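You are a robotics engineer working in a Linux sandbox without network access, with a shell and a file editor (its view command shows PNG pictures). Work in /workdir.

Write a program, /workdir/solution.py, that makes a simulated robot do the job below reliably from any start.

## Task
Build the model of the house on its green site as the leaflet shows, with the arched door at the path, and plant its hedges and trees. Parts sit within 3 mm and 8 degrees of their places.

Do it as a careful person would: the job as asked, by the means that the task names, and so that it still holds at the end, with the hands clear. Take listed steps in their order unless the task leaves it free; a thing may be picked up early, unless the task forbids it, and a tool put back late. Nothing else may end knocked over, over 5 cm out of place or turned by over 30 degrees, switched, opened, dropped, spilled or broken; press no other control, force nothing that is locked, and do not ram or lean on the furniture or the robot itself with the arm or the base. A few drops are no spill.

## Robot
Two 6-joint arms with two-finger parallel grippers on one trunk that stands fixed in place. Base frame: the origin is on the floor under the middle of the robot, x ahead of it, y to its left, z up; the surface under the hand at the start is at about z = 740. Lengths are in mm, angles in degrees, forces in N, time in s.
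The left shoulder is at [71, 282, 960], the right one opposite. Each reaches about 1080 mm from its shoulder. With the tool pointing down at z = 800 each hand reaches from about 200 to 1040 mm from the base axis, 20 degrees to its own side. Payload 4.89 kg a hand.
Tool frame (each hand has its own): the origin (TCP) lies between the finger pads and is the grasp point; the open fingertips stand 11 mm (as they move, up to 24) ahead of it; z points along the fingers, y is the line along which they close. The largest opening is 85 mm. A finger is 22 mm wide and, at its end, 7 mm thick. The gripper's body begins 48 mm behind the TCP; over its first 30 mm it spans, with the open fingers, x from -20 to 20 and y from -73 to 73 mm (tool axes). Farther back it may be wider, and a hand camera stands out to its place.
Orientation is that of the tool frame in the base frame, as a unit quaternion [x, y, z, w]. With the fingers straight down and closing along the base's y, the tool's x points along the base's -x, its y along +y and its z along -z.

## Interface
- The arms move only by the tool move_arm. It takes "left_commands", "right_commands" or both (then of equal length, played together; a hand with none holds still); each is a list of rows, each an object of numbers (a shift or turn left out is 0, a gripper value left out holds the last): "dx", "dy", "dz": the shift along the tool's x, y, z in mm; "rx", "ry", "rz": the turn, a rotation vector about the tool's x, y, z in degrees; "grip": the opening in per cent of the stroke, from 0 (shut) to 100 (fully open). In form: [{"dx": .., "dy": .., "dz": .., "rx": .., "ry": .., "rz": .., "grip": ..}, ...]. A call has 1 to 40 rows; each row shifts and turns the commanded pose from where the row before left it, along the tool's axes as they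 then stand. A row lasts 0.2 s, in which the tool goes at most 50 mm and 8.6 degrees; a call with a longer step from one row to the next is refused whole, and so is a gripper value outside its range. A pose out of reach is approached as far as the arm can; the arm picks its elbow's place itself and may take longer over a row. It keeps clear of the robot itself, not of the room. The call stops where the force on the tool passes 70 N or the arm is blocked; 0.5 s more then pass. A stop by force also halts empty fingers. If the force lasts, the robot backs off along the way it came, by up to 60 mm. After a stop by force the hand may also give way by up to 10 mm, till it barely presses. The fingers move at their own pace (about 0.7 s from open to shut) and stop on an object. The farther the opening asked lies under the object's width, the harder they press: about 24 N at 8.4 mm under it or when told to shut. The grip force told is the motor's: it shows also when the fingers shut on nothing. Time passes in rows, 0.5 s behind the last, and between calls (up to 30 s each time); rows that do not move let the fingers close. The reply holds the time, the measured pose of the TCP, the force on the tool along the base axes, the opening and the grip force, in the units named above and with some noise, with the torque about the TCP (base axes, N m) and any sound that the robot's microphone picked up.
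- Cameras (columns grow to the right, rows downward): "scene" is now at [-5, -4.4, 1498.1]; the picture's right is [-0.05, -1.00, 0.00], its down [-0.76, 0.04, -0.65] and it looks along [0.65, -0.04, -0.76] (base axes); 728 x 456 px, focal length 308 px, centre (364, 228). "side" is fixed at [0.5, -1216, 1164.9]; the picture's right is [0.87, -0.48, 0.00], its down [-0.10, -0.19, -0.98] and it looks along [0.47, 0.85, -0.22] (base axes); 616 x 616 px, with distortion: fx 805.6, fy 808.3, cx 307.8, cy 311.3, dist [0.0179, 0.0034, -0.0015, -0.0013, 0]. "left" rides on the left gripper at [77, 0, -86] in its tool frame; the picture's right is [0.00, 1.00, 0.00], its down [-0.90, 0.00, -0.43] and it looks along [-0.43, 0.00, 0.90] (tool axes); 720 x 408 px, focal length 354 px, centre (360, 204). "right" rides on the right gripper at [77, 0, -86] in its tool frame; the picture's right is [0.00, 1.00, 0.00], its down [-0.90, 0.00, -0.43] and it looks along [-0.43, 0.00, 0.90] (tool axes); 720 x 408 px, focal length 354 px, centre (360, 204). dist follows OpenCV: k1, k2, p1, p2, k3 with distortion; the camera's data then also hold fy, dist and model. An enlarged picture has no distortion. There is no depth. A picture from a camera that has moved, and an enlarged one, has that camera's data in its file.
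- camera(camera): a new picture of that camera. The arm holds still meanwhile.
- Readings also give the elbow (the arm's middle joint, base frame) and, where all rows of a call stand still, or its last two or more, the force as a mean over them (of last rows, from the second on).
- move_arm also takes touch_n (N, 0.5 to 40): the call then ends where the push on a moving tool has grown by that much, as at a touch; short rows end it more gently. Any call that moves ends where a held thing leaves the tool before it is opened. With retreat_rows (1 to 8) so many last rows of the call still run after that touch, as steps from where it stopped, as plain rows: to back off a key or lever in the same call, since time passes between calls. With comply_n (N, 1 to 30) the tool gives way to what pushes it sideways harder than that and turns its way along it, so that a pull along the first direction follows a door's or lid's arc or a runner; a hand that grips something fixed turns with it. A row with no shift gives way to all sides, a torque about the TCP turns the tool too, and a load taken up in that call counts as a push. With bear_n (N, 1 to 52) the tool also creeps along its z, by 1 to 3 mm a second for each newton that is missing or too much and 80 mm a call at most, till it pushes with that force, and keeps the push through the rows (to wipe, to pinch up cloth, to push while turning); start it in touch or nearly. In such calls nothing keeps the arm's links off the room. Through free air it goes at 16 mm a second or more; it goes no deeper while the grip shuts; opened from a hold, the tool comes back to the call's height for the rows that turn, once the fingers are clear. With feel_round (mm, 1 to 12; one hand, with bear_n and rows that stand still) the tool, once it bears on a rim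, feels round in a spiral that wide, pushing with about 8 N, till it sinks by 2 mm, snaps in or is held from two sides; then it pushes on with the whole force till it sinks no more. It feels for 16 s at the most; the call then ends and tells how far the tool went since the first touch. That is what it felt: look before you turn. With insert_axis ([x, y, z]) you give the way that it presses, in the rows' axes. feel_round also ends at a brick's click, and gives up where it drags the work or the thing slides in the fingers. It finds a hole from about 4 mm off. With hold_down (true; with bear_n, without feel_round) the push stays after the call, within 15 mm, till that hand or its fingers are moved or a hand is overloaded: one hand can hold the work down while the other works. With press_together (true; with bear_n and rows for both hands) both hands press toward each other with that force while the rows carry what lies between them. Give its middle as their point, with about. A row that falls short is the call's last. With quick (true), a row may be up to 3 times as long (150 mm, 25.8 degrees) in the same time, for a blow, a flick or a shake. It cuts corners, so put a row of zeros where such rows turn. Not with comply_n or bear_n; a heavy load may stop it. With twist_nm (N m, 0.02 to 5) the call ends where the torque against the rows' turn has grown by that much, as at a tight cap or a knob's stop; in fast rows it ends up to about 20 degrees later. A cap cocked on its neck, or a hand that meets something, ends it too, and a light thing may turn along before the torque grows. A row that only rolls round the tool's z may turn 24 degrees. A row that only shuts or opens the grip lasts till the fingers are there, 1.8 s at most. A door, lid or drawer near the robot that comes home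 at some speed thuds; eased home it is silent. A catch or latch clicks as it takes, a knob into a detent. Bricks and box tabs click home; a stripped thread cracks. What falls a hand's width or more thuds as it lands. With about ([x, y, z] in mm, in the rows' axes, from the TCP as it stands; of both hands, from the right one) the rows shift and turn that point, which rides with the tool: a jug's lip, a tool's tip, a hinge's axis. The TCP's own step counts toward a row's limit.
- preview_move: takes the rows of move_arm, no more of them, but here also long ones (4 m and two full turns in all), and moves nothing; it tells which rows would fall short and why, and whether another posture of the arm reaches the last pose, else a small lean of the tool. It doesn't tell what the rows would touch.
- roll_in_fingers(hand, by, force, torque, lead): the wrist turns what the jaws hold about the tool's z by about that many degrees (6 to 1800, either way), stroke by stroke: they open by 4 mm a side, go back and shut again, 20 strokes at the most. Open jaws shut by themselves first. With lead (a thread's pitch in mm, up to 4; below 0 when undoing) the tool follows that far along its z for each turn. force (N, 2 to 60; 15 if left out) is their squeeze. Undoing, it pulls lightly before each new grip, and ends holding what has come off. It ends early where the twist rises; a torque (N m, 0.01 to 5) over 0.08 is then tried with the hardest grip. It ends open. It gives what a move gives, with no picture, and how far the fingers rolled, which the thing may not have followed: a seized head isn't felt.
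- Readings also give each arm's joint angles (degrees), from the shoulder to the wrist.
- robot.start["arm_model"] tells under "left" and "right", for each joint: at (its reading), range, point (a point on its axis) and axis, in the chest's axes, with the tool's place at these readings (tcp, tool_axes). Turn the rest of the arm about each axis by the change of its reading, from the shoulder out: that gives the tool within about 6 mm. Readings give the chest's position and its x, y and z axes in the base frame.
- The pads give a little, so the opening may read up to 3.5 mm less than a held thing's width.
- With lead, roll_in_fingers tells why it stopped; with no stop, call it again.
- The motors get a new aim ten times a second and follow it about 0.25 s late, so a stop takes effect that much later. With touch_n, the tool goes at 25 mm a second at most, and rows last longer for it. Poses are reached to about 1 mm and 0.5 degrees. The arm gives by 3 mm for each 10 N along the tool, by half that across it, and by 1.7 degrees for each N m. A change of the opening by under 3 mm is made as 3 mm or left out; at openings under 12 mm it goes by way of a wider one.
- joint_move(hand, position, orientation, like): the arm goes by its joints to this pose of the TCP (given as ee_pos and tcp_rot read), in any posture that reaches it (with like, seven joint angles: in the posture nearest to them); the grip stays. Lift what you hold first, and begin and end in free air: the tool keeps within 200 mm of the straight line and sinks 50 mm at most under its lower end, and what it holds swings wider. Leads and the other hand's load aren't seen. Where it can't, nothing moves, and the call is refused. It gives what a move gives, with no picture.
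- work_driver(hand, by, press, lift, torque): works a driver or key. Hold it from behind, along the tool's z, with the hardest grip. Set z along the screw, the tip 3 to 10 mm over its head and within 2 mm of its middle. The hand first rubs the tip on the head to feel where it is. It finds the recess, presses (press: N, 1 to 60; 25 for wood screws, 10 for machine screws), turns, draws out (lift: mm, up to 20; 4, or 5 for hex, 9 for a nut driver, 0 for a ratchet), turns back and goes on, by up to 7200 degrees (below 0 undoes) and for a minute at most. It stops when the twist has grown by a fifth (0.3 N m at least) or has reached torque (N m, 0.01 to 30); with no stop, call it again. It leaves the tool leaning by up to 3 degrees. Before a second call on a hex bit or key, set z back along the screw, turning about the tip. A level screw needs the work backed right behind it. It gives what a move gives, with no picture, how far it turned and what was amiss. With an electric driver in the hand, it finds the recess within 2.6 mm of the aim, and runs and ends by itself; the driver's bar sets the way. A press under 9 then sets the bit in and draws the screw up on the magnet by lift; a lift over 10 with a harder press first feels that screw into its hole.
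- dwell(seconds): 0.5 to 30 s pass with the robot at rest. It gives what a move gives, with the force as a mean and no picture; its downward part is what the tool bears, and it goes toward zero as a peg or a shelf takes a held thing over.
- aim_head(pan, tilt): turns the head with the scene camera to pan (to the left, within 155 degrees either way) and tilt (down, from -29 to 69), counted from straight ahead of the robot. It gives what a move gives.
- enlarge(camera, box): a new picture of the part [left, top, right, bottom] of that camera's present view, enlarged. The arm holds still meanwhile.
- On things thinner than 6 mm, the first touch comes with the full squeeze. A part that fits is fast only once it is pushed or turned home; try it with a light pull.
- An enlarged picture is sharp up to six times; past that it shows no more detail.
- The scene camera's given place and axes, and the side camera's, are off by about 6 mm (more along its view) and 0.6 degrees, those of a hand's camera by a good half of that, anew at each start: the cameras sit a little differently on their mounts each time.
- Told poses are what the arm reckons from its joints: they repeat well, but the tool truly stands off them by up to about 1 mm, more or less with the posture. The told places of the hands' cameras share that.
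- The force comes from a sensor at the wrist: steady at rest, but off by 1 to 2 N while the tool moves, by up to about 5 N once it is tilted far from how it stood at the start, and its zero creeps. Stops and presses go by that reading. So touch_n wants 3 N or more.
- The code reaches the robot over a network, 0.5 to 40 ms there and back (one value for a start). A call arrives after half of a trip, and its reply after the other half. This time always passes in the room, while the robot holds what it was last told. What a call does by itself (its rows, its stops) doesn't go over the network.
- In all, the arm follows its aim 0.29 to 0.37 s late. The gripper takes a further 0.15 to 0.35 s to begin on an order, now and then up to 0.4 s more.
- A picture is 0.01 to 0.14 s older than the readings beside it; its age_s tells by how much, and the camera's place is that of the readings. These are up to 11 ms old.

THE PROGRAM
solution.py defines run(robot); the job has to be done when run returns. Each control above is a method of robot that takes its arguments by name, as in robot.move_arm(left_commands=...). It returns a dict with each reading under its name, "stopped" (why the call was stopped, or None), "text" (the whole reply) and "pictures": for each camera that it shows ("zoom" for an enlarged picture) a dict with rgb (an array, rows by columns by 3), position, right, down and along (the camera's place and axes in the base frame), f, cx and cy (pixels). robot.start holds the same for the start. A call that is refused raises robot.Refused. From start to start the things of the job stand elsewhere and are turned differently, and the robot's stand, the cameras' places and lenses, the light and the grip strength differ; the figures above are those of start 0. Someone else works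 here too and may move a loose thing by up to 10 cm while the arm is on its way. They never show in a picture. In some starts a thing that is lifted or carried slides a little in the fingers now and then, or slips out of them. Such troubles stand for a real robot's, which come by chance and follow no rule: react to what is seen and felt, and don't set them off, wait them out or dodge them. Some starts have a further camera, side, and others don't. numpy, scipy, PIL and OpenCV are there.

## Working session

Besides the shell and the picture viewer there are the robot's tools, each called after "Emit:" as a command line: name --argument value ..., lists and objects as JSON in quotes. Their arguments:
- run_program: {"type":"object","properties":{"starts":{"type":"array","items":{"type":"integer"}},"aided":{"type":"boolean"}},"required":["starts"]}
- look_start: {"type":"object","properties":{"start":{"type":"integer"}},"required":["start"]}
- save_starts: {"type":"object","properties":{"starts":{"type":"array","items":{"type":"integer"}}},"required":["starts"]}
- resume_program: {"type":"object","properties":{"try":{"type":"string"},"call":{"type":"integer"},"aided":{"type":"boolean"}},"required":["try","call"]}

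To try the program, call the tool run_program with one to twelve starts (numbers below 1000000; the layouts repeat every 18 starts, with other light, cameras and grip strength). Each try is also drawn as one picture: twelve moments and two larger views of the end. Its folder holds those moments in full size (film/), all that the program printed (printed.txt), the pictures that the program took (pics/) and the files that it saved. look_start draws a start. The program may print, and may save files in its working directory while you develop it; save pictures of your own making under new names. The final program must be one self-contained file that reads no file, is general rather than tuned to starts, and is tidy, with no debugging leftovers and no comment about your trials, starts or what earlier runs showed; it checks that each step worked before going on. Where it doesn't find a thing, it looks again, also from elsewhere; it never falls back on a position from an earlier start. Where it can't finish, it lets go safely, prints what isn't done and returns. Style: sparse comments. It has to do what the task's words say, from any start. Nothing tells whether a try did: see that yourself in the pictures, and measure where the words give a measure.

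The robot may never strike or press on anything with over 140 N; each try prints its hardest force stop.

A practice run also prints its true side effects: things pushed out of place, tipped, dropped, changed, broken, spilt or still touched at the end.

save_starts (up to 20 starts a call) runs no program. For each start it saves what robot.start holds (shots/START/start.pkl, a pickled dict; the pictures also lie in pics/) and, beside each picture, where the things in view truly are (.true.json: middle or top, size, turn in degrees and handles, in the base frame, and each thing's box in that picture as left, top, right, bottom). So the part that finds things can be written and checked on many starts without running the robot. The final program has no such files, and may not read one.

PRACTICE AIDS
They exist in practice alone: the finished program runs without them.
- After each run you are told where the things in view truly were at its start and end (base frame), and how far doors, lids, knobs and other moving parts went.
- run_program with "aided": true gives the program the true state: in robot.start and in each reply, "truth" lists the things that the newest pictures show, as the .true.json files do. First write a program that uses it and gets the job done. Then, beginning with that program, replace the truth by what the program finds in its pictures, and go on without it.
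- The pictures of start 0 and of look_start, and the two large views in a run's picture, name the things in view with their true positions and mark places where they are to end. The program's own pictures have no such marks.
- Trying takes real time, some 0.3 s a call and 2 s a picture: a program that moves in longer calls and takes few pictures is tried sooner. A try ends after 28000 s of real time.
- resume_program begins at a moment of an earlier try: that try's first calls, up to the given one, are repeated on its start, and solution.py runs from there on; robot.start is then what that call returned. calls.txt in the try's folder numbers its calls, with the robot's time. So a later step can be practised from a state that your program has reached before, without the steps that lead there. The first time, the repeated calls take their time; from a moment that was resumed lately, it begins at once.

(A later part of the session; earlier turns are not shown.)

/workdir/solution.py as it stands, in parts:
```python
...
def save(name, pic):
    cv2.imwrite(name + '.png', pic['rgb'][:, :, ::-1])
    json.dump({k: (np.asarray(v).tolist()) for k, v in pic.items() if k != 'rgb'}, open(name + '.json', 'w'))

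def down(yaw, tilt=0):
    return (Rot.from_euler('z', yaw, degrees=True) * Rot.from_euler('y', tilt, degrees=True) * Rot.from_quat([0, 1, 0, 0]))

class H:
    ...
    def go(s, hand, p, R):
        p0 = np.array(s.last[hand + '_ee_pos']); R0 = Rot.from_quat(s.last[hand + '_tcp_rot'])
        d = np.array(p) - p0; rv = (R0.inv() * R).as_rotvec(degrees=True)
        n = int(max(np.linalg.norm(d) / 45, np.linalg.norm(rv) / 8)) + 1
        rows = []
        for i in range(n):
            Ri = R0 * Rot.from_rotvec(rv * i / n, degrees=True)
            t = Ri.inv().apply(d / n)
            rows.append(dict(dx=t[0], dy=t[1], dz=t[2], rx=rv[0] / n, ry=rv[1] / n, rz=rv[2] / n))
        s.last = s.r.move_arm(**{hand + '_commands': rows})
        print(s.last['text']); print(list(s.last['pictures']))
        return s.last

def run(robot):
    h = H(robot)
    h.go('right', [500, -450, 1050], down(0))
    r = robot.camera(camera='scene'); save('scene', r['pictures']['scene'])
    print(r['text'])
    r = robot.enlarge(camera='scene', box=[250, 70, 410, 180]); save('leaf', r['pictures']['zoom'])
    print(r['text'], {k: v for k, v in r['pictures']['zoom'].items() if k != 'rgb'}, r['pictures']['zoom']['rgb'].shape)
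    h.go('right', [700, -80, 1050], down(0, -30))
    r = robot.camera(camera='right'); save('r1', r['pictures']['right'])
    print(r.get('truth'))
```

Emit:
run_program --starts '[1]' --aided true

```text
start 1: the program ran to its end; ended at 5 s after 5 calls; force stops 0; side effects: none; picture: runs/003_start1/film.png
truly, at the start (base frame, mm): arched wall middle [763.0, 192.0, 788.0], turned -90.0 degrees; stone wall middle [720.0, 192.0, 788.0], turned -90.0 degrees; long slatted wall middle [677.0, 192.0, 782.0], turned -90.0 degrees; long slatted wall middle [634.0, 192.0, 782.0], turned -90.0 degrees; short white wall middle [763.0, 334.0, 788.0], turned -90.0 degrees; tall glazed wall middle [720.0, 334.0, 788.0], turned -90.0 degrees; short slatted wall middle [677.0, 334.0, 782.0], turned -90.0 degrees; low glazed wall middle [634.0, 334.0, 782.0], turned -90.0 degrees; partition middle [591.0, 334.0, 784.0], turned -90.0 degrees; staircase middle [456.0, 336.0, 779.0], turned -136.0 degrees; porch column middle [515.0, 356.0, 790.0], turned -90.0 degrees; porch column middle [515.0, 304.0, 790.0], turned -90.0 degrees; canopy floor middle [703.0, -322.0, 777.0], turned -90.0 degrees; flat roof middle [530.0, -322.0, 768.0], turned -90.0 degrees; chimney middle [565.0, 235.0, 774.0], turned -90.0 degrees; hedge middle [481.0, -30.0, 764.0], turned 6.0 degrees
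truly, at the end (base frame, mm): arched wall middle [763.0, 192.0, 788.0], turned -90.0 degrees; stone wall middle [720.0, 192.0, 788.0], turned -90.0 degrees; long slatted wall middle [677.0, 192.0, 782.0], turned -90.0 degrees; long slatted wall middle [634.0, 192.0, 782.0], turned -90.0 degrees; short white wall middle [763.0, 334.0, 788.0], turned -90.0 degrees; tall glazed wall middle [720.0, 334.0, 788.0], turned -90.0 degrees; short slatted wall middle [677.0, 334.0, 782.0], turned -90.0 degrees; low glazed wall middle [634.0, 334.0, 782.0], turned -90.0 degrees; partition middle [591.0, 334.0, 784.0], turned -90.0 degrees; staircase middle [456.0, 336.0, 779.0], turned -136.0 degrees; porch column middle [515.0, 356.0, 790.0], turned -90.0 degrees; porch column middle [515.0, 304.0, 790.0], turned -90.0 degrees; canopy floor middle [703.0, -322.0, 777.0], turned -90.0 degrees; flat roof middle [530.0, -322.0, 768.0], turned -90.0 degrees; chimney middle [565.0, 235.0, 774.0], turned -90.0 degrees; hedge middle [481.0, -30.0, 764.0], turned 6.0 degrees
356.0]
right joints allow a turn about the tool's z of: [150.0, -190.0]
chest position: [-0.1, 0.1, 960.0]
chest axes: [[1.0, 0.0001, -0.0001], [-0.0001, 1.0, -0.0001], [0.0001, 0.0001, 1.0]]
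head pan, tilt: [-5.5, 50.6]
[]
[{'name': 'arched wall', 'centre': [763.0, 192.0, 788.0], 'size': [140.0, 6.0, 66.0], 'yaw': -90.0, 'tilt': 0, 'foot_top_z': [755.0, 821.0]}, {'name': 'stone wall', 'centre': [720.0, 192.0, 788.0], 'size': [140.0, 6.0, 66.0], 'yaw': -90.0, 'tilt': 0, 'foot_top_z': [755.0, 821.0]}, {'name': 'long slatted wall', 'centre': [677.0, 192.0, 782.0], 'size': [140.0, 6.0, 54.0], 'yaw': -90.0, 'tilt': 0, 'foot_top_z': [755.0, 809.0]}, {'name': 'long slatted wall', 'centre': [634.0, 192.0, 782.0], 'size': [140.0, 6.0, 54.0], 'yaw': -90.0, 'tilt': 0, 'foot_top_z': [755.0, 809.0]}, {'name': 'short white wall', 'centre': [763.0, 334.0, 788.0], 'size': [95.0, 6.0, 66.0], 'yaw': -90.0, 'tilt': 0, 'foot_top_z': [755.0, 821.0]}, {'name': 'tall glazed wall', 'centre': [720.0, 334.0, 788.0], 'size': [95.0, 6.0, 66.0], 'yaw': -90.0, 'tilt': 0, 'foot_top_z': [755.0, 821.0]}, {'name': 'short slatted wall', 'centre': [677.0, 334.0, 782.0], 'size': [95.0, 6.0, 54.0], 'yaw': -90.0, 'tilt': 0, 'foot_top_z': [755.0, 809.0]}, {'name': 'low glazed wall', 'centre': [634.0, 334.0, 782.0], 'size': [95.0, 6.0, 54.0], 'yaw': -90.0, 'tilt': 0, 'foot_top_z': [755.0, 809.0]}, {'name': 'partition', 'centre': [591.0, 334.0, 784.0], 'size': [60.0, 6.0, 58.0], 'yaw': -90.0, 'tilt': 0, 'foot_top_z': [755.0, 813.0]}, {'name': 'staircase', 'centre': [456.0, 336.0, 779.0], 'size': [22.0, 56.0, 55.0], 'yaw': -136.0, 'tilt': 0, 'foot_top_z': [752.0, 807.0]}, {'name': 'porch column', 'centre': [515.0, 356.0, 790.0], 'size': [14.0, 14.0, 69.0], 'yaw': -90.0, 'tilt': 0, 'foot_top_z': [756.0, 825.0]}, {'name': 'porch column', 'centre': [515.0, 304.0, 790.0], 'size': [14.0, 14.0, 69.0], 'yaw': -90.0, 'tilt': 0, 'foot_top_z': [756.0, 825.0]}, {'name': 'canopy floor', 'centre': [703.0, -322.0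, 777.0], 'size': [152.0, 156.0, 51.0], 'yaw': -90.0, 'tilt': 0, 'foot_top_z': [752.0, 803.0]}, {'name': 'flat roof', 'centre': [530.0, -322.0, 768.0], 'size': [152.0, 120.0, 33.0], 'yaw': -90.0, 'tilt': 0, 'foot_top_z': [752.0, 785.0]}, {'name': 'chimney', 'centre': [565.0, 235.0, 774.0], 'size': [18.0, 18.0, 44.0], 'yaw': -90.0, 'tilt': 0, 'foot_top_z': [752.0, 796.0]}, {'name': 'hedge', 'centre': [481.0, -30.0, 764.0], 'size': [70.0, 16.0, 24.0], 'yaw': 6.0, 'tilt': 0, 'foot_top_z': [752.0, 776.0]}]
```

```bash
cd /workdir; ls -R runs/003_start1; cat runs/003_start1/printed.txt | cut -c1-400; cat runs/003_start1/calls.txt
```

```text
runs/003_start1:
calls.txt
film
film.png
leaf.json
leaf.png
pics
printed.txt
r1.json
r1.png
scene.json
scene.png
solution.py

runs/003_start1/film:
00_0s.png
01_0s.png
02_0s.png
03_2s.png
04_2s.png
05_2s.png
06_2s.png
07_2s.png
08_2s.png
09_5s.png
10_5s.png
11_5s.png

runs/003_start1/pics:
000_left.json
000_left.png
000_right.json
000_right.png
000_scene.json
000_scene.png
000_side.json
000_side.png
002_scene.json
002_scene.png
003_zoom.json
003_zoom.png
005_right.json
005_right.png
clock: 2.3
left_ee_pos: [532.1, 312.0, 1026.8]
left_tcp_rot: [0.0, 1.0, 0.0, 0.0]
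left_force: [0.0, 0.0, -0.1]
left_wrist_torque: [0.0, 0.0, 0.0]
left_gripper_width: 85.3
left_finger_force: 0.1
left_joint angles: [-3.2, -1.3, 0.0, 108.5, 107.3, 90.0, -3.2]
left_elbow: [51.1, 412.0, 1384.9]
right_ee_pos: [499.6, -450.6, 1050.1]
right_tcp_rot: [0.0, 1.0, 0.002, 0.001]
right_force: [0.1, 0.6, 0.2]
right_wrist_torque: [-0.11, 0.01, 0.0]
right_gripper_width: 85.3
right_finger_force: 0.1
right_joint angles: [-21.8, -8.4, 0.0, 111.5, 103.0, 89.8, -21.8]
right_elbow: [5.2, -390.0, 1379.9]
right joints allow a turn about the tool's z of: [190.0, -150.0]
chest position: [-0.2, -0.1, 960.0]
chest axes: [[1.0, -0.0001, 0.0], [0.0001, 1.0, 0.0001], [0.0, -0.0001, 1.0]]
head pan, tilt: [-5.5, 50.6]
[]
taken
4.14 times; it has an f, cx and cy of its own {'position': array([  -6.1,   -7.8, 1496.8]), 'right': array([-9.610e-02, -9.954e-01, -1.000e-04]), 'down': array([-0.7694,  0.0743, -0.6345]), 'along': array([ 0.6316, -0.0609, -0.7729]), 'f': 1329.3, 'cx': 504.9, 'cy': 655.0, 'age_s': 0.038} (456, 728, 3)
clock: 5.1
left_ee_pos: [532.1, 312.4, 1026.7]
left_tcp_rot: [0.0, 1.0, 0.0, 0.0]
left_force: [-0.3, -0.3, -0.1]
left_wrist_torque: [0.05, -0.04, 0.0]
left_gripper_width: 85.3
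left_finger_force: 0.0
left_joint angles: [-3.2, -1.2, 0.0, 108.5, 107.3, 90.0, -3.2]
left_elbow: [51.2, 413.1, 1385.0]
right_ee_pos: [700.0, -78.8, 1047.9]
right_tcp_rot: [-0.002, 0.967, -0.004, 0.256]
right_force: [-0.1, -0.1, -0.7]
right_wrist_torque: [0.04, -0.08, 0.05]
right_gripper_width: 85.3
right_finger_force: 0.0
right_joint angles: [20.9, 21.4, 0.0, 90.2, 139.5, 100.5, 18.1]
right_elbow: [202.8, -357.9, 1356.0]
right joints allow a turn about the tool's z of: [150.0, -190.0]
chest position: [-0.1, 0.1, 960.0]
chest axes: [[1.0, 0.0001, -0.0001], [-0.0001, 1.0, -0.0001], [0.0001, 0.0001, 1.0]]
head pan, tilt: [-5.5, 50.6]
[]
[{'name': 'arched wall', 'centre': [763.0, 192.0, 788.0], 'size': [140.0, 6.0, 66.0], 'yaw': -90.0, 'tilt': 0, 'foot_top_z': [755.0, 821.0]}, {'name': 'stone wall', 'centre': [720.0, 192.0, 788.0], 'size': [140.0, 6.0, 66.0], 'yaw': -90.0, 'tilt': 0, 'foot_top_z': [755.0, 821.0]}, {'name': 'long slatted wall', 'centre': [677.0, 192.0, 782.0], 'size': [140.0, 6.0, 54.0], 'yaw': -90.0, 'tilt': 0, 'f
1 2.3 s move_arm
2 2.4 s camera
3 2.4 s enlarge
4 5.1 s move_arm
5 5.1 s camera
```

View /workdir/runs/003_start1/film.png

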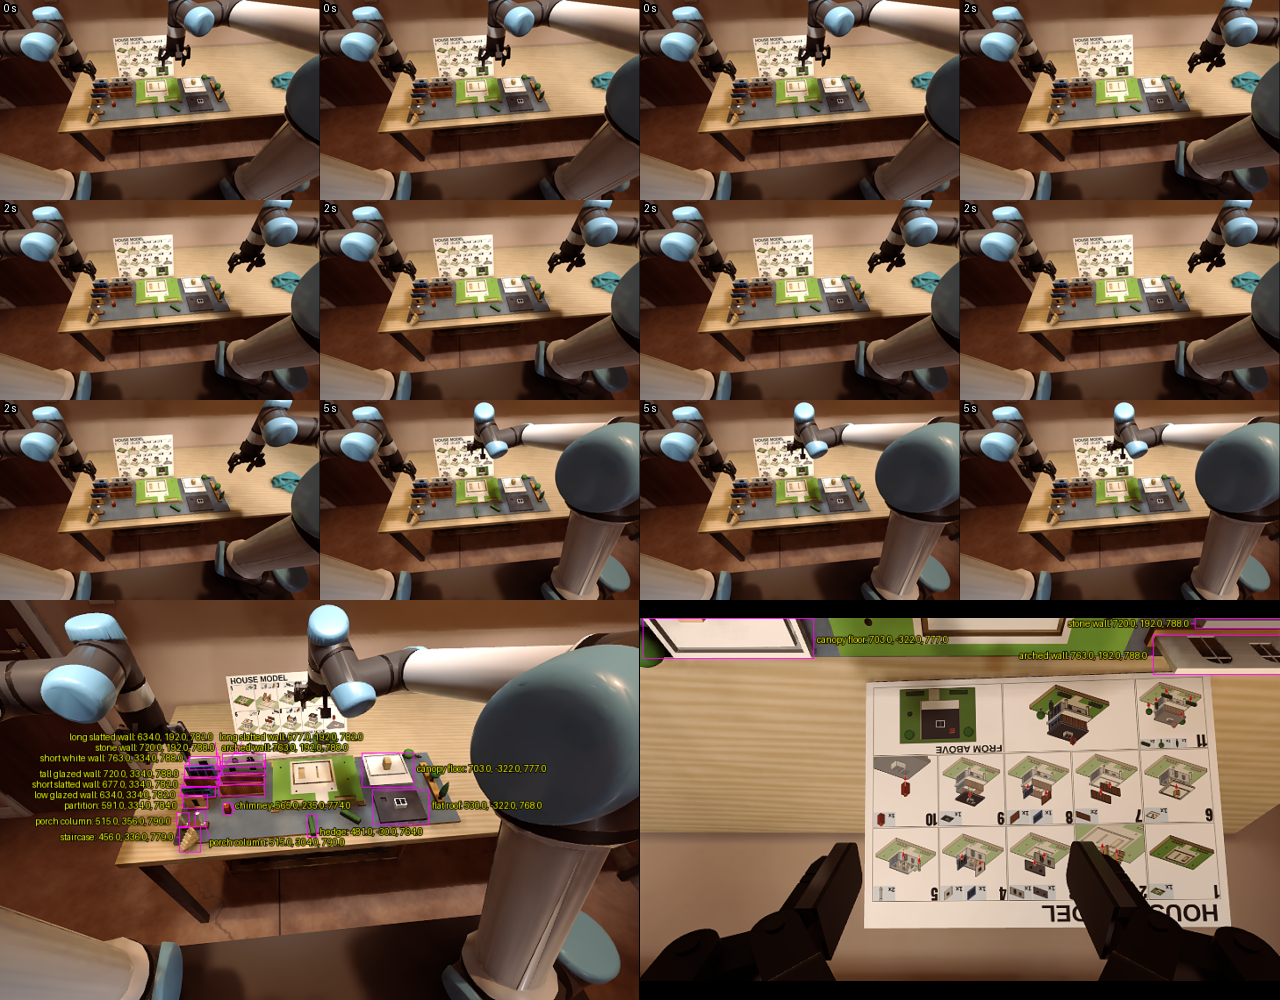

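```bash
cd /workdir; python3 - <<'EOF'
s=open('solution.py').read()
s=s[:s.index('def run')].replace("print(s.last['text']); print(list(s.last['pictures']))","print(s.last['stopped'], s.last[hand+'_ee_pos'])")
open('explore_base.py','w').write(s)
s+='''
def run(robot):
    h = H(robot)
    h.go('right', [700, -30, 1080], down(0, -42))
    r = robot.camera(camera='right'); save('r1', r['pictures']['right'])
    for j, y in enumerate([0, 80, 160]):
        for i, x in enumerate([160, 290, 420]):
            r = robot.enlarge(camera='right', box=[x, y, x + 176, y + 100]); save(f'z{j}{i}', r['pictures']['zoom'])
'''
open('solution.py','w').write(s)
EOF
```

```text
(no output)
```

Emit:
run_program --starts '[1]' --aided true

```text
start 1: the program ran to its end; ended at 2 s after 11 calls; force stops 0; side effects: none; picture: runs/004_start1/film.png
truly, at the start (base frame, mm): arched wall middle [763.0, 192.0, 788.0], turned -90.0 degrees; stone wall middle [720.0, 192.0, 788.0], turned -90.0 degrees; long slatted wall middle [677.0, 192.0, 782.0], turned -90.0 degrees; long slatted wall middle [634.0, 192.0, 782.0], turned -90.0 degrees; short white wall middle [763.0, 334.0, 788.0], turned -90.0 degrees; tall glazed wall middle [720.0, 334.0, 788.0], turned -90.0 degrees; short slatted wall middle [677.0, 334.0, 782.0], turned -90.0 degrees; low glazed wall middle [634.0, 334.0, 782.0], turned -90.0 degrees; partition middle [591.0, 334.0, 784.0], turned -90.0 degrees; staircase middle [456.0, 336.0, 779.0], turned -136.0 degrees; porch column middle [515.0, 356.0, 790.0], turned -90.0 degrees; porch column middle [515.0, 304.0, 790.0], turned -90.0 degrees; canopy floor middle [703.0, -322.0, 777.0], turned -90.0 degrees; flat roof middle [530.0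, -322.0, 768.0], turned -90.0 degrees; chimney middle [565.0, 235.0, 774.0], turned -90.0 degrees; hedge middle [481.0, -30.0, 764.0], turned 6.0 degrees
truly, at the end (base frame, mm): arched wall middle [763.0, 192.0, 788.0], turned -90.0 degrees; stone wall middle [720.0, 192.0, 788.0], turned -90.0 degrees; long slatted wall middle [677.0, 192.0, 782.0], turned -90.0 degrees; long slatted wall middle [634.0, 192.0, 782.0], turned -90.0 degrees; short white wall middle [763.0, 334.0, 788.0], turned -90.0 degrees; tall glazed wall middle [720.0, 334.0, 788.0], turned -90.0 degrees; short slatted wall middle [677.0, 334.0, 782.0], turned -90.0 degrees; low glazed wall middle [634.0, 334.0, 782.0], turned -90.0 degrees; partition middle [591.0, 334.0, 784.0], turned -90.0 degrees; staircase middle [456.0, 336.0, 779.0], turned -136.0 degrees; porch column middle [515.0, 356.0, 790.0], turned -90.0 degrees; porch column middle [515.0, 304.0, 790.0], turned -90.0 degrees; canopy floor middle [703.0, -322.0, 777.0], turned -90.0 degrees; flat roof middle [530.0, -322.0, 768.0], turned -90.0 degrees; chimney middle [565.0, 235.0, 774.0], turned -90.0 degrees; hedge middle [481.0, -30.0, 764.0], turned 6.0 degrees
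None [700.0, -30.0, 1080.7]
```

```bash
cd /workdir/runs/004_start1; python3 -c "
import cv2,numpy as np
ims=[[cv2.imread(f'z{j}{i}.png') for i in range(3)] for j in range(3)]
m=np.vstack([np.hstack(r) for r in ims])[::-1,::-1]
cv2.imwrite('../../v/leaf.png',m)
"
```

```text
(no output)
```

View /workdir/v/leaf.png

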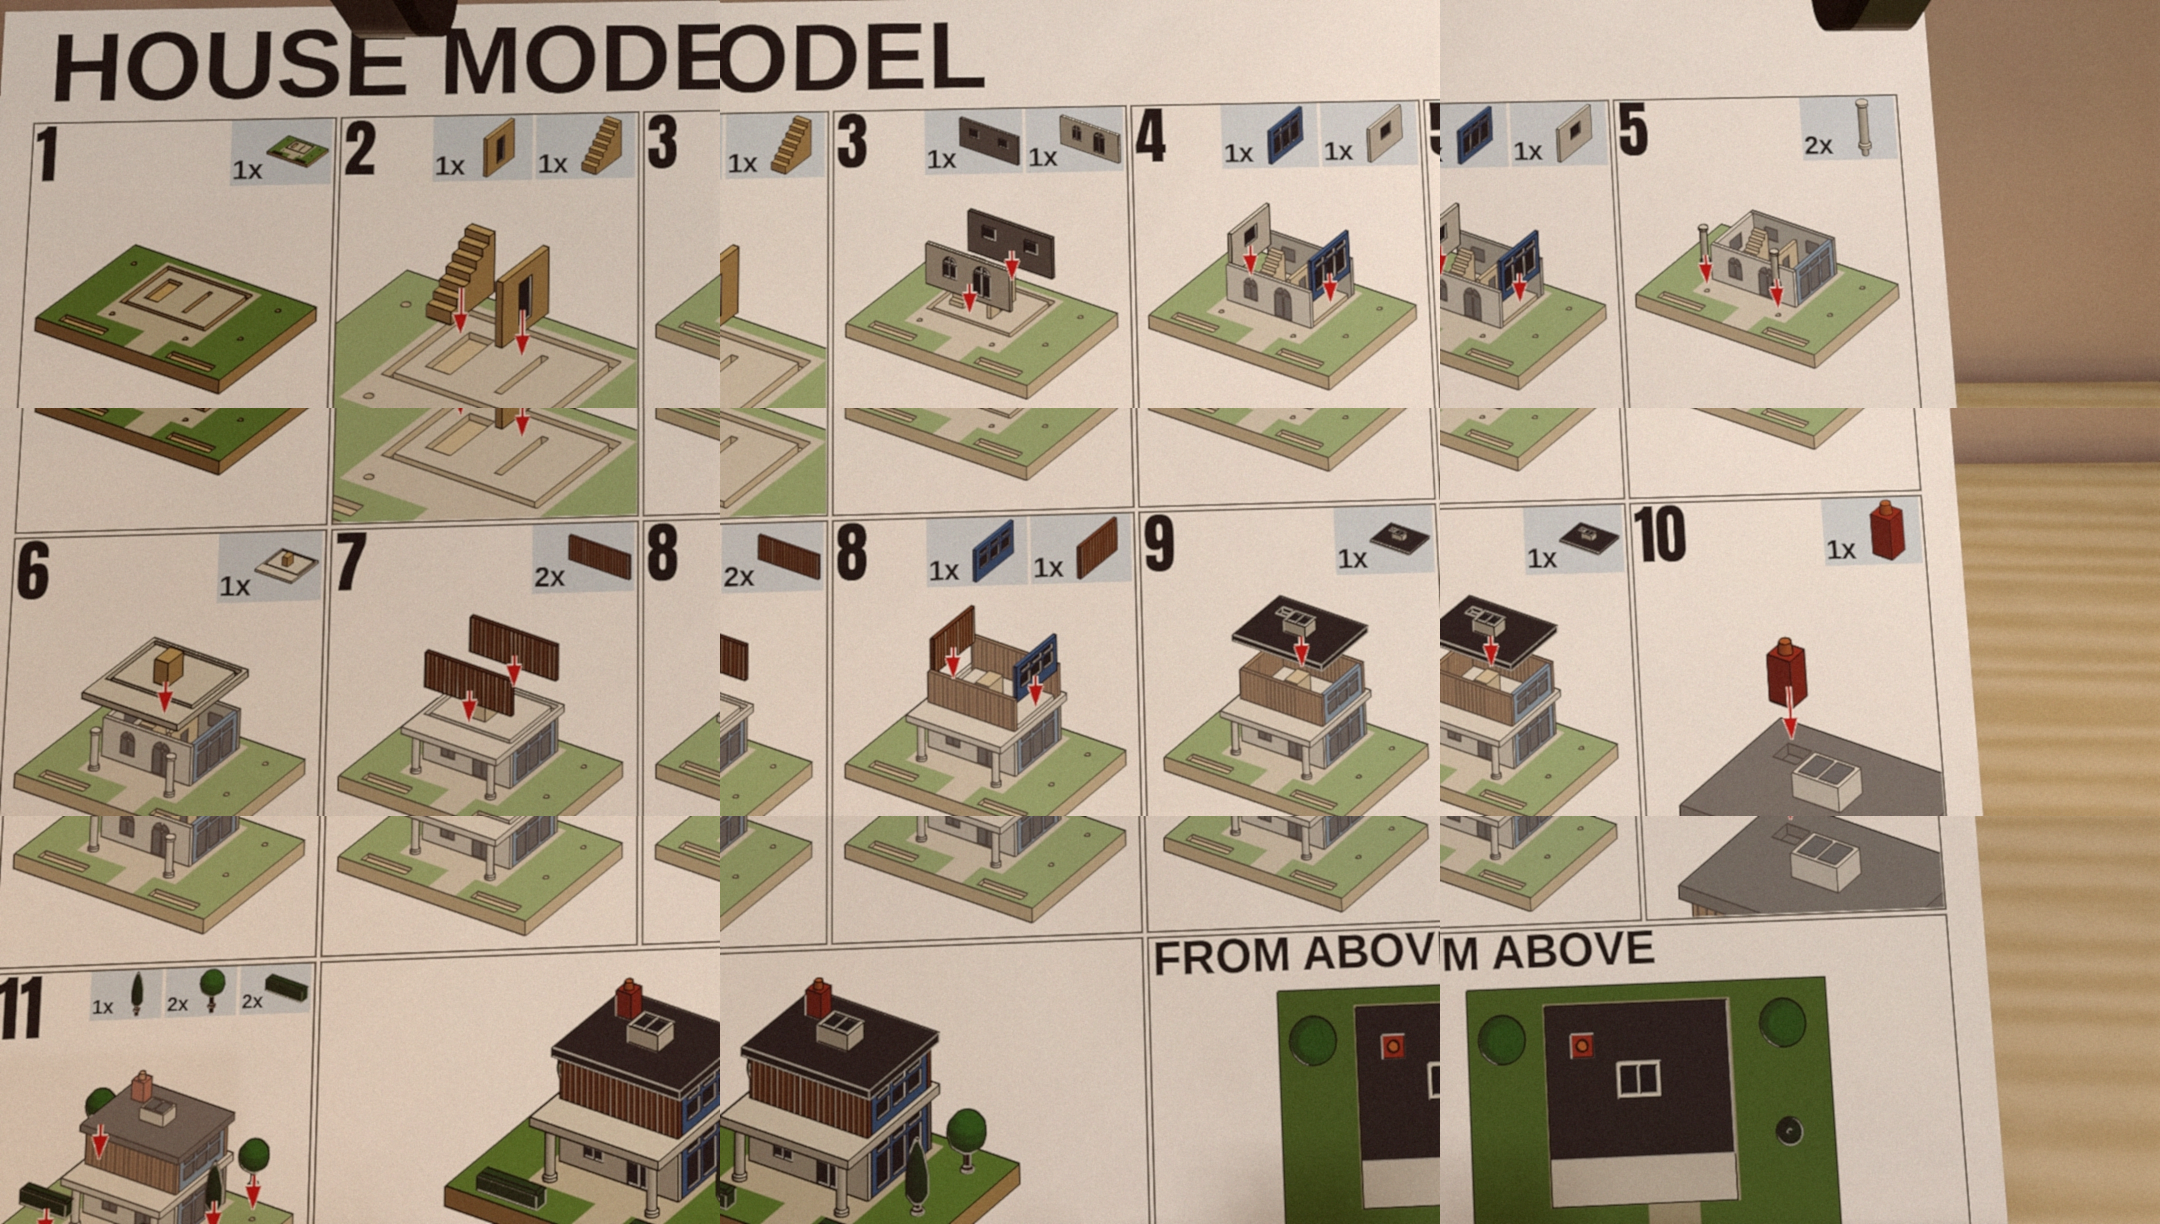

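```bash
cd /workdir; cat >> explore_base.py <<'EOF'
CAM = np.array([77., 0, -86]); ALONG = np.array([-0.4305, 0, 0.9026])
def look(h, hand, target, dist, yaw, pitch, name, zoom=(1,), off=0):
    """pitch: camera axis lean from straight down, toward yaw"""
    R = down(yaw, 25.5 - pitch)
    p = np.array(target) - R.apply(CAM + ALONG * dist)
    h.go(hand, p, R)
    h.last = h.r.dwell(seconds=0.5)
    for z in zoom:
        if z == 1:
            pic = h.r.camera(camera=hand)['pictures'][hand]
        else:
            pic = h.r.enlarge(camera=hand, box=[360 - 360 / z, 204 - 204 / z, 360 + 360 / z, 204 + 204 / z])['pictures']['zoom']
        save(f'{name}_{z}', pic)
def tiles(h, hand, name, n=2, box=(0,0,720,408)):
    w=(box[2]-box[0])/n; hh=(box[3]-box[1])/n
    for j in range(n):
        for i in range(n):
            save(f'{name}_t{j}{i}', h.r.enlarge(camera=hand, box=[box[0]+i*w, box[1]+j*hh, box[0]+(i+1)*w, box[1]+(j+1)*hh])['pictures']['zoom'])
EOF
cp explore_base.py solution.py; cat >> solution.py <<'EOF'
def run(robot):
    h = H(robot)
    look(h, 'right', [700, -60, 770], 300, 0, 0, 'site', (1,))
    tiles(h, 'right', 'site', 3, (135, 0, 585, 255))
    look(h, 'right', [690, -60, 770], 260, 0, 35, 'siteobl', (1,2))
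    look(h, 'right', [720, -322, 765], 300, 0, 0, 'canopy', (1,2))
    look(h, 'right', [703, -322, 765], 260, 0, 55, 'canopyobl', (2,))
    look(h, 'right', [550, -322, 765], 300, 0, 0, 'roof', (1,2))
    look(h, 'right', [530, -322, 765], 260, 0, 65, 'roofobl', (2,))
    look(h, 'right', [660, -460, 780], 260, -90, 55, 'trees', (1,2))
    look(h, 'right', [660, -460, 780], 300, -90, 0, 'treestop', (1,))
    h.go('right', [500, -450, 1050], down(0))
    look(h, 'left', [680, 260, 780], 300, 0, 0, 'walls', (1,))
    look(h, 'left', [680, 260, 780], 300, 0, 45, 'wallsobl', (1,2))
    look(h, 'left', [500, 320, 780], 260, 0, 55, 'cols', (2,))
    look(h, 'left', [500, 320, 780], 260, -60, 55, 'cols2', (2,))
    look(h, 'left', [680, 260, 780], 300, -90, 45, 'wallsside', (1,2))
EOF
cat > tools.py <<'EOF'
import numpy as np, cv2, json
def load(name):
    d = json.load(open(name + '.json')); d = {k: (np.array(v) if isinstance(v, list) else v) for k, v in d.items()}
    d['rgb'] = cv2.imread(name + '.png')[:, :, ::-1].copy(); return d
def proj(p, P):
    d = np.asarray(P, float) - p['position']; z = d @ p['along']
    return np.stack([p['cx'] + p['f'] * (d @ p['right']) / z, p['cy'] + p['f'] * (d @ p['down']) / z], -1)
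def back(p, uv, z):
    uv = np.asarray(uv, float)
    r = p['along'] + (uv[..., :1] - p['cx']) / p['f'] * p['right'] + (uv[..., 1:] - p['cy']) / p['f'] * p['down']
    return p['position'] + r * ((z - p['position'][2]) / r[..., 2:])
def ortho(ps, z, x0, x1, y0, y1, s=4, grid=10):
    xs = x1 - (np.arange(int((x1 - x0) * s)) + .5) / s; ys = y1 - (np.arange(int((y1 - y0) * s)) + .5) / s
    X, Y = np.meshgrid(xs, ys, indexing='ij'); P = np.stack([X, Y, np.full_like(X, z)], -1)
    out = np.zeros(X.shape + (3,), np.uint8)
    for p in ps:
        uv = (proj(p, P) - .5).astype(np.float32); h, w = p['rgb'].shape[:2]
        m = (uv[..., 0] >= -.5) & (uv[..., 0] <= w - .5) & (uv[..., 1] >= -.5) & (uv[..., 1] <= h - .5)
        out[m] = cv2.remap(p['rgb'], uv[..., 0], uv[..., 1], cv2.INTER_LINEAR, borderMode=cv2.BORDER_REPLICATE)[m]
    out = out[:, :, ::-1].copy()
    if grid:
        for x in range(int(np.ceil(x0 / grid)) * grid, int(x1), grid):
            r = int((x1 - x) * s); cv2.line(out, (0, r), (8, r), (0, 255, 255)); cv2.putText(out, str(x), (10, r + 4), 0, .4, (0, 255, 255))
        for y in range(int(np.ceil(y0 / grid)) * grid, int(y1), grid):
            c = int((y1 - y) * s); cv2.line(out, (c, 0), (c, 8), (0, 255, 255)); cv2.putText(out, str(y), (c - 12, 20), 0, .35, (0, 255, 255))
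    return out
def sheet(names, out, cols=2, flip=True, gain=1.0, scale=1.0):
    ims = []
    for n in names:
        im = cv2.imread(n if n.endswith('.png') else n + '.png')
        if flip: im = im[::-1, ::-1]
        im = (255 * (im / 255.) ** (1 / gain)).astype(np.uint8)
        im = cv2.resize(im, (int(720*scale), int(408*scale)), interpolation=cv2.INTER_AREA)
        cv2.putText(im, n.split('/')[-1], (5, 15), 0, .5, (0, 255, 255)); ims.append(im)
    while len(ims) % cols: ims.append(np.zeros_like(ims[0]))
    cv2.imwrite(out, np.vstack([np.hstack(ims[i:i + cols]) for i in range(0, len(ims), cols)]))
EOF
```

```text
(no output)
```

Emit:
run_program --starts '[1]' --aided true

```text
start 1: the program ran to its end; ended at 46 s after 55 calls; force stops 0; side effects: none; picture: runs/005_start1/film.png
truly, at the start (base frame, mm): arched wall middle [763.0, 192.0, 788.0], turned -90.0 degrees; stone wall middle [720.0, 192.0, 788.0], turned -90.0 degrees; long slatted wall middle [677.0, 192.0, 782.0], turned -90.0 degrees; long slatted wall middle [634.0, 192.0, 782.0], turned -90.0 degrees; short white wall middle [763.0, 334.0, 788.0], turned -90.0 degrees; tall glazed wall middle [720.0, 334.0, 788.0], turned -90.0 degrees; short slatted wall middle [677.0, 334.0, 782.0], turned -90.0 degrees; low glazed wall middle [634.0, 334.0, 782.0], turned -90.0 degrees; partition middle [591.0, 334.0, 784.0], turned -90.0 degrees; staircase middle [456.0, 336.0, 779.0], turned -136.0 degrees; porch column middle [515.0, 356.0, 790.0], turned -90.0 degrees; porch column middle [515.0, 304.0, 790.0], turned -90.0 degrees; canopy floor middle [703.0, -322.0, 777.0], turned -90.0 degrees; flat roof middle [530.0, -322.0, 768.0], turned -90.0 degrees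; chimney middle [565.0, 235.0, 774.0], turned -90.0 degrees; hedge middle [481.0, -30.0, 764.0], turned 6.0 degrees
truly, at the end (base frame, mm): arched wall middle [763.0, 192.0, 788.0], turned -90.0 degrees; stone wall middle [720.0, 192.0, 788.0], turned -90.0 degrees; long slatted wall middle [677.0, 192.0, 782.0], turned -90.0 degrees; long slatted wall middle [634.0, 192.0, 782.0], turned -90.0 degrees; short white wall middle [763.0, 334.0, 788.0], turned -90.0 degrees; tall glazed wall middle [720.0, 334.0, 788.0], turned -90.0 degrees; short slatted wall middle [677.0, 334.0, 782.0], turned -90.0 degrees; low glazed wall middle [634.0, 334.0, 782.0], turned -90.0 degrees; partition middle [591.0, 334.0, 784.0], turned -90.0 degrees; staircase middle [456.0, 336.0, 779.0], turned -136.0 degrees; porch column middle [515.0, 356.0, 790.0], turned -90.0 degrees; porch column middle [515.0, 304.0, 790.0], turned -90.0 degrees; canopy floor middle [703.0, -322.0, 777.0], turned -90.0 degrees; flat roof middle [530.0, -322.0, 768.0], turned -90.0 degrees; chimney middle [565.0, 235.0, 774.0], turned -90.0 degrees; hedge middle [481.0, -30.0, 764.0], turned 6.0 degrees
None [732.4, -59.3, 959.8]
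None [631.0, -60.2, 910.4]
None [752.5, -322.2, 953.6]
None [599.8, -321.6, 877.8]
None [581.7, -322.3, 955.0]
None [430.7, -322.4, 869.3]
None [659.8, -356.5, 892.0]
None [660.1, -493.2, 968.4]
None [500.8, -449.8, 1050.6]
None [712.8, 261.3, 969.7]
None [569.1, 258.7, 935.5]
None [401.1, 318.3, 892.7]
None [401.3, 319.5, 893.2]
None [679.8, 370.9, 936.4]
```

```bash
cd /workdir; python3 -c "
from tools import *
R='runs/005_start1/'
ps=[load(R+'site_1')]+[load(R+f'site_t{j}{i}') for j in range(3) for i in range(3)]
cv2.imwrite('v/a.png',ortho(ps,770,540,820,-230,110,s=4))
sheet([R+n for n in ['siteobl_2','canopy_2','canopyobl_2','roof_2','roofobl_2','trees_2']],'v/b.png',gain=1.3)
sheet([R+n for n in ['trees_1','walls_1','wallsobl_2','cols_2','cols2_2','wallsside_2']],'v/c.png',gain=1.3)
"
```

```text
(no output)
```

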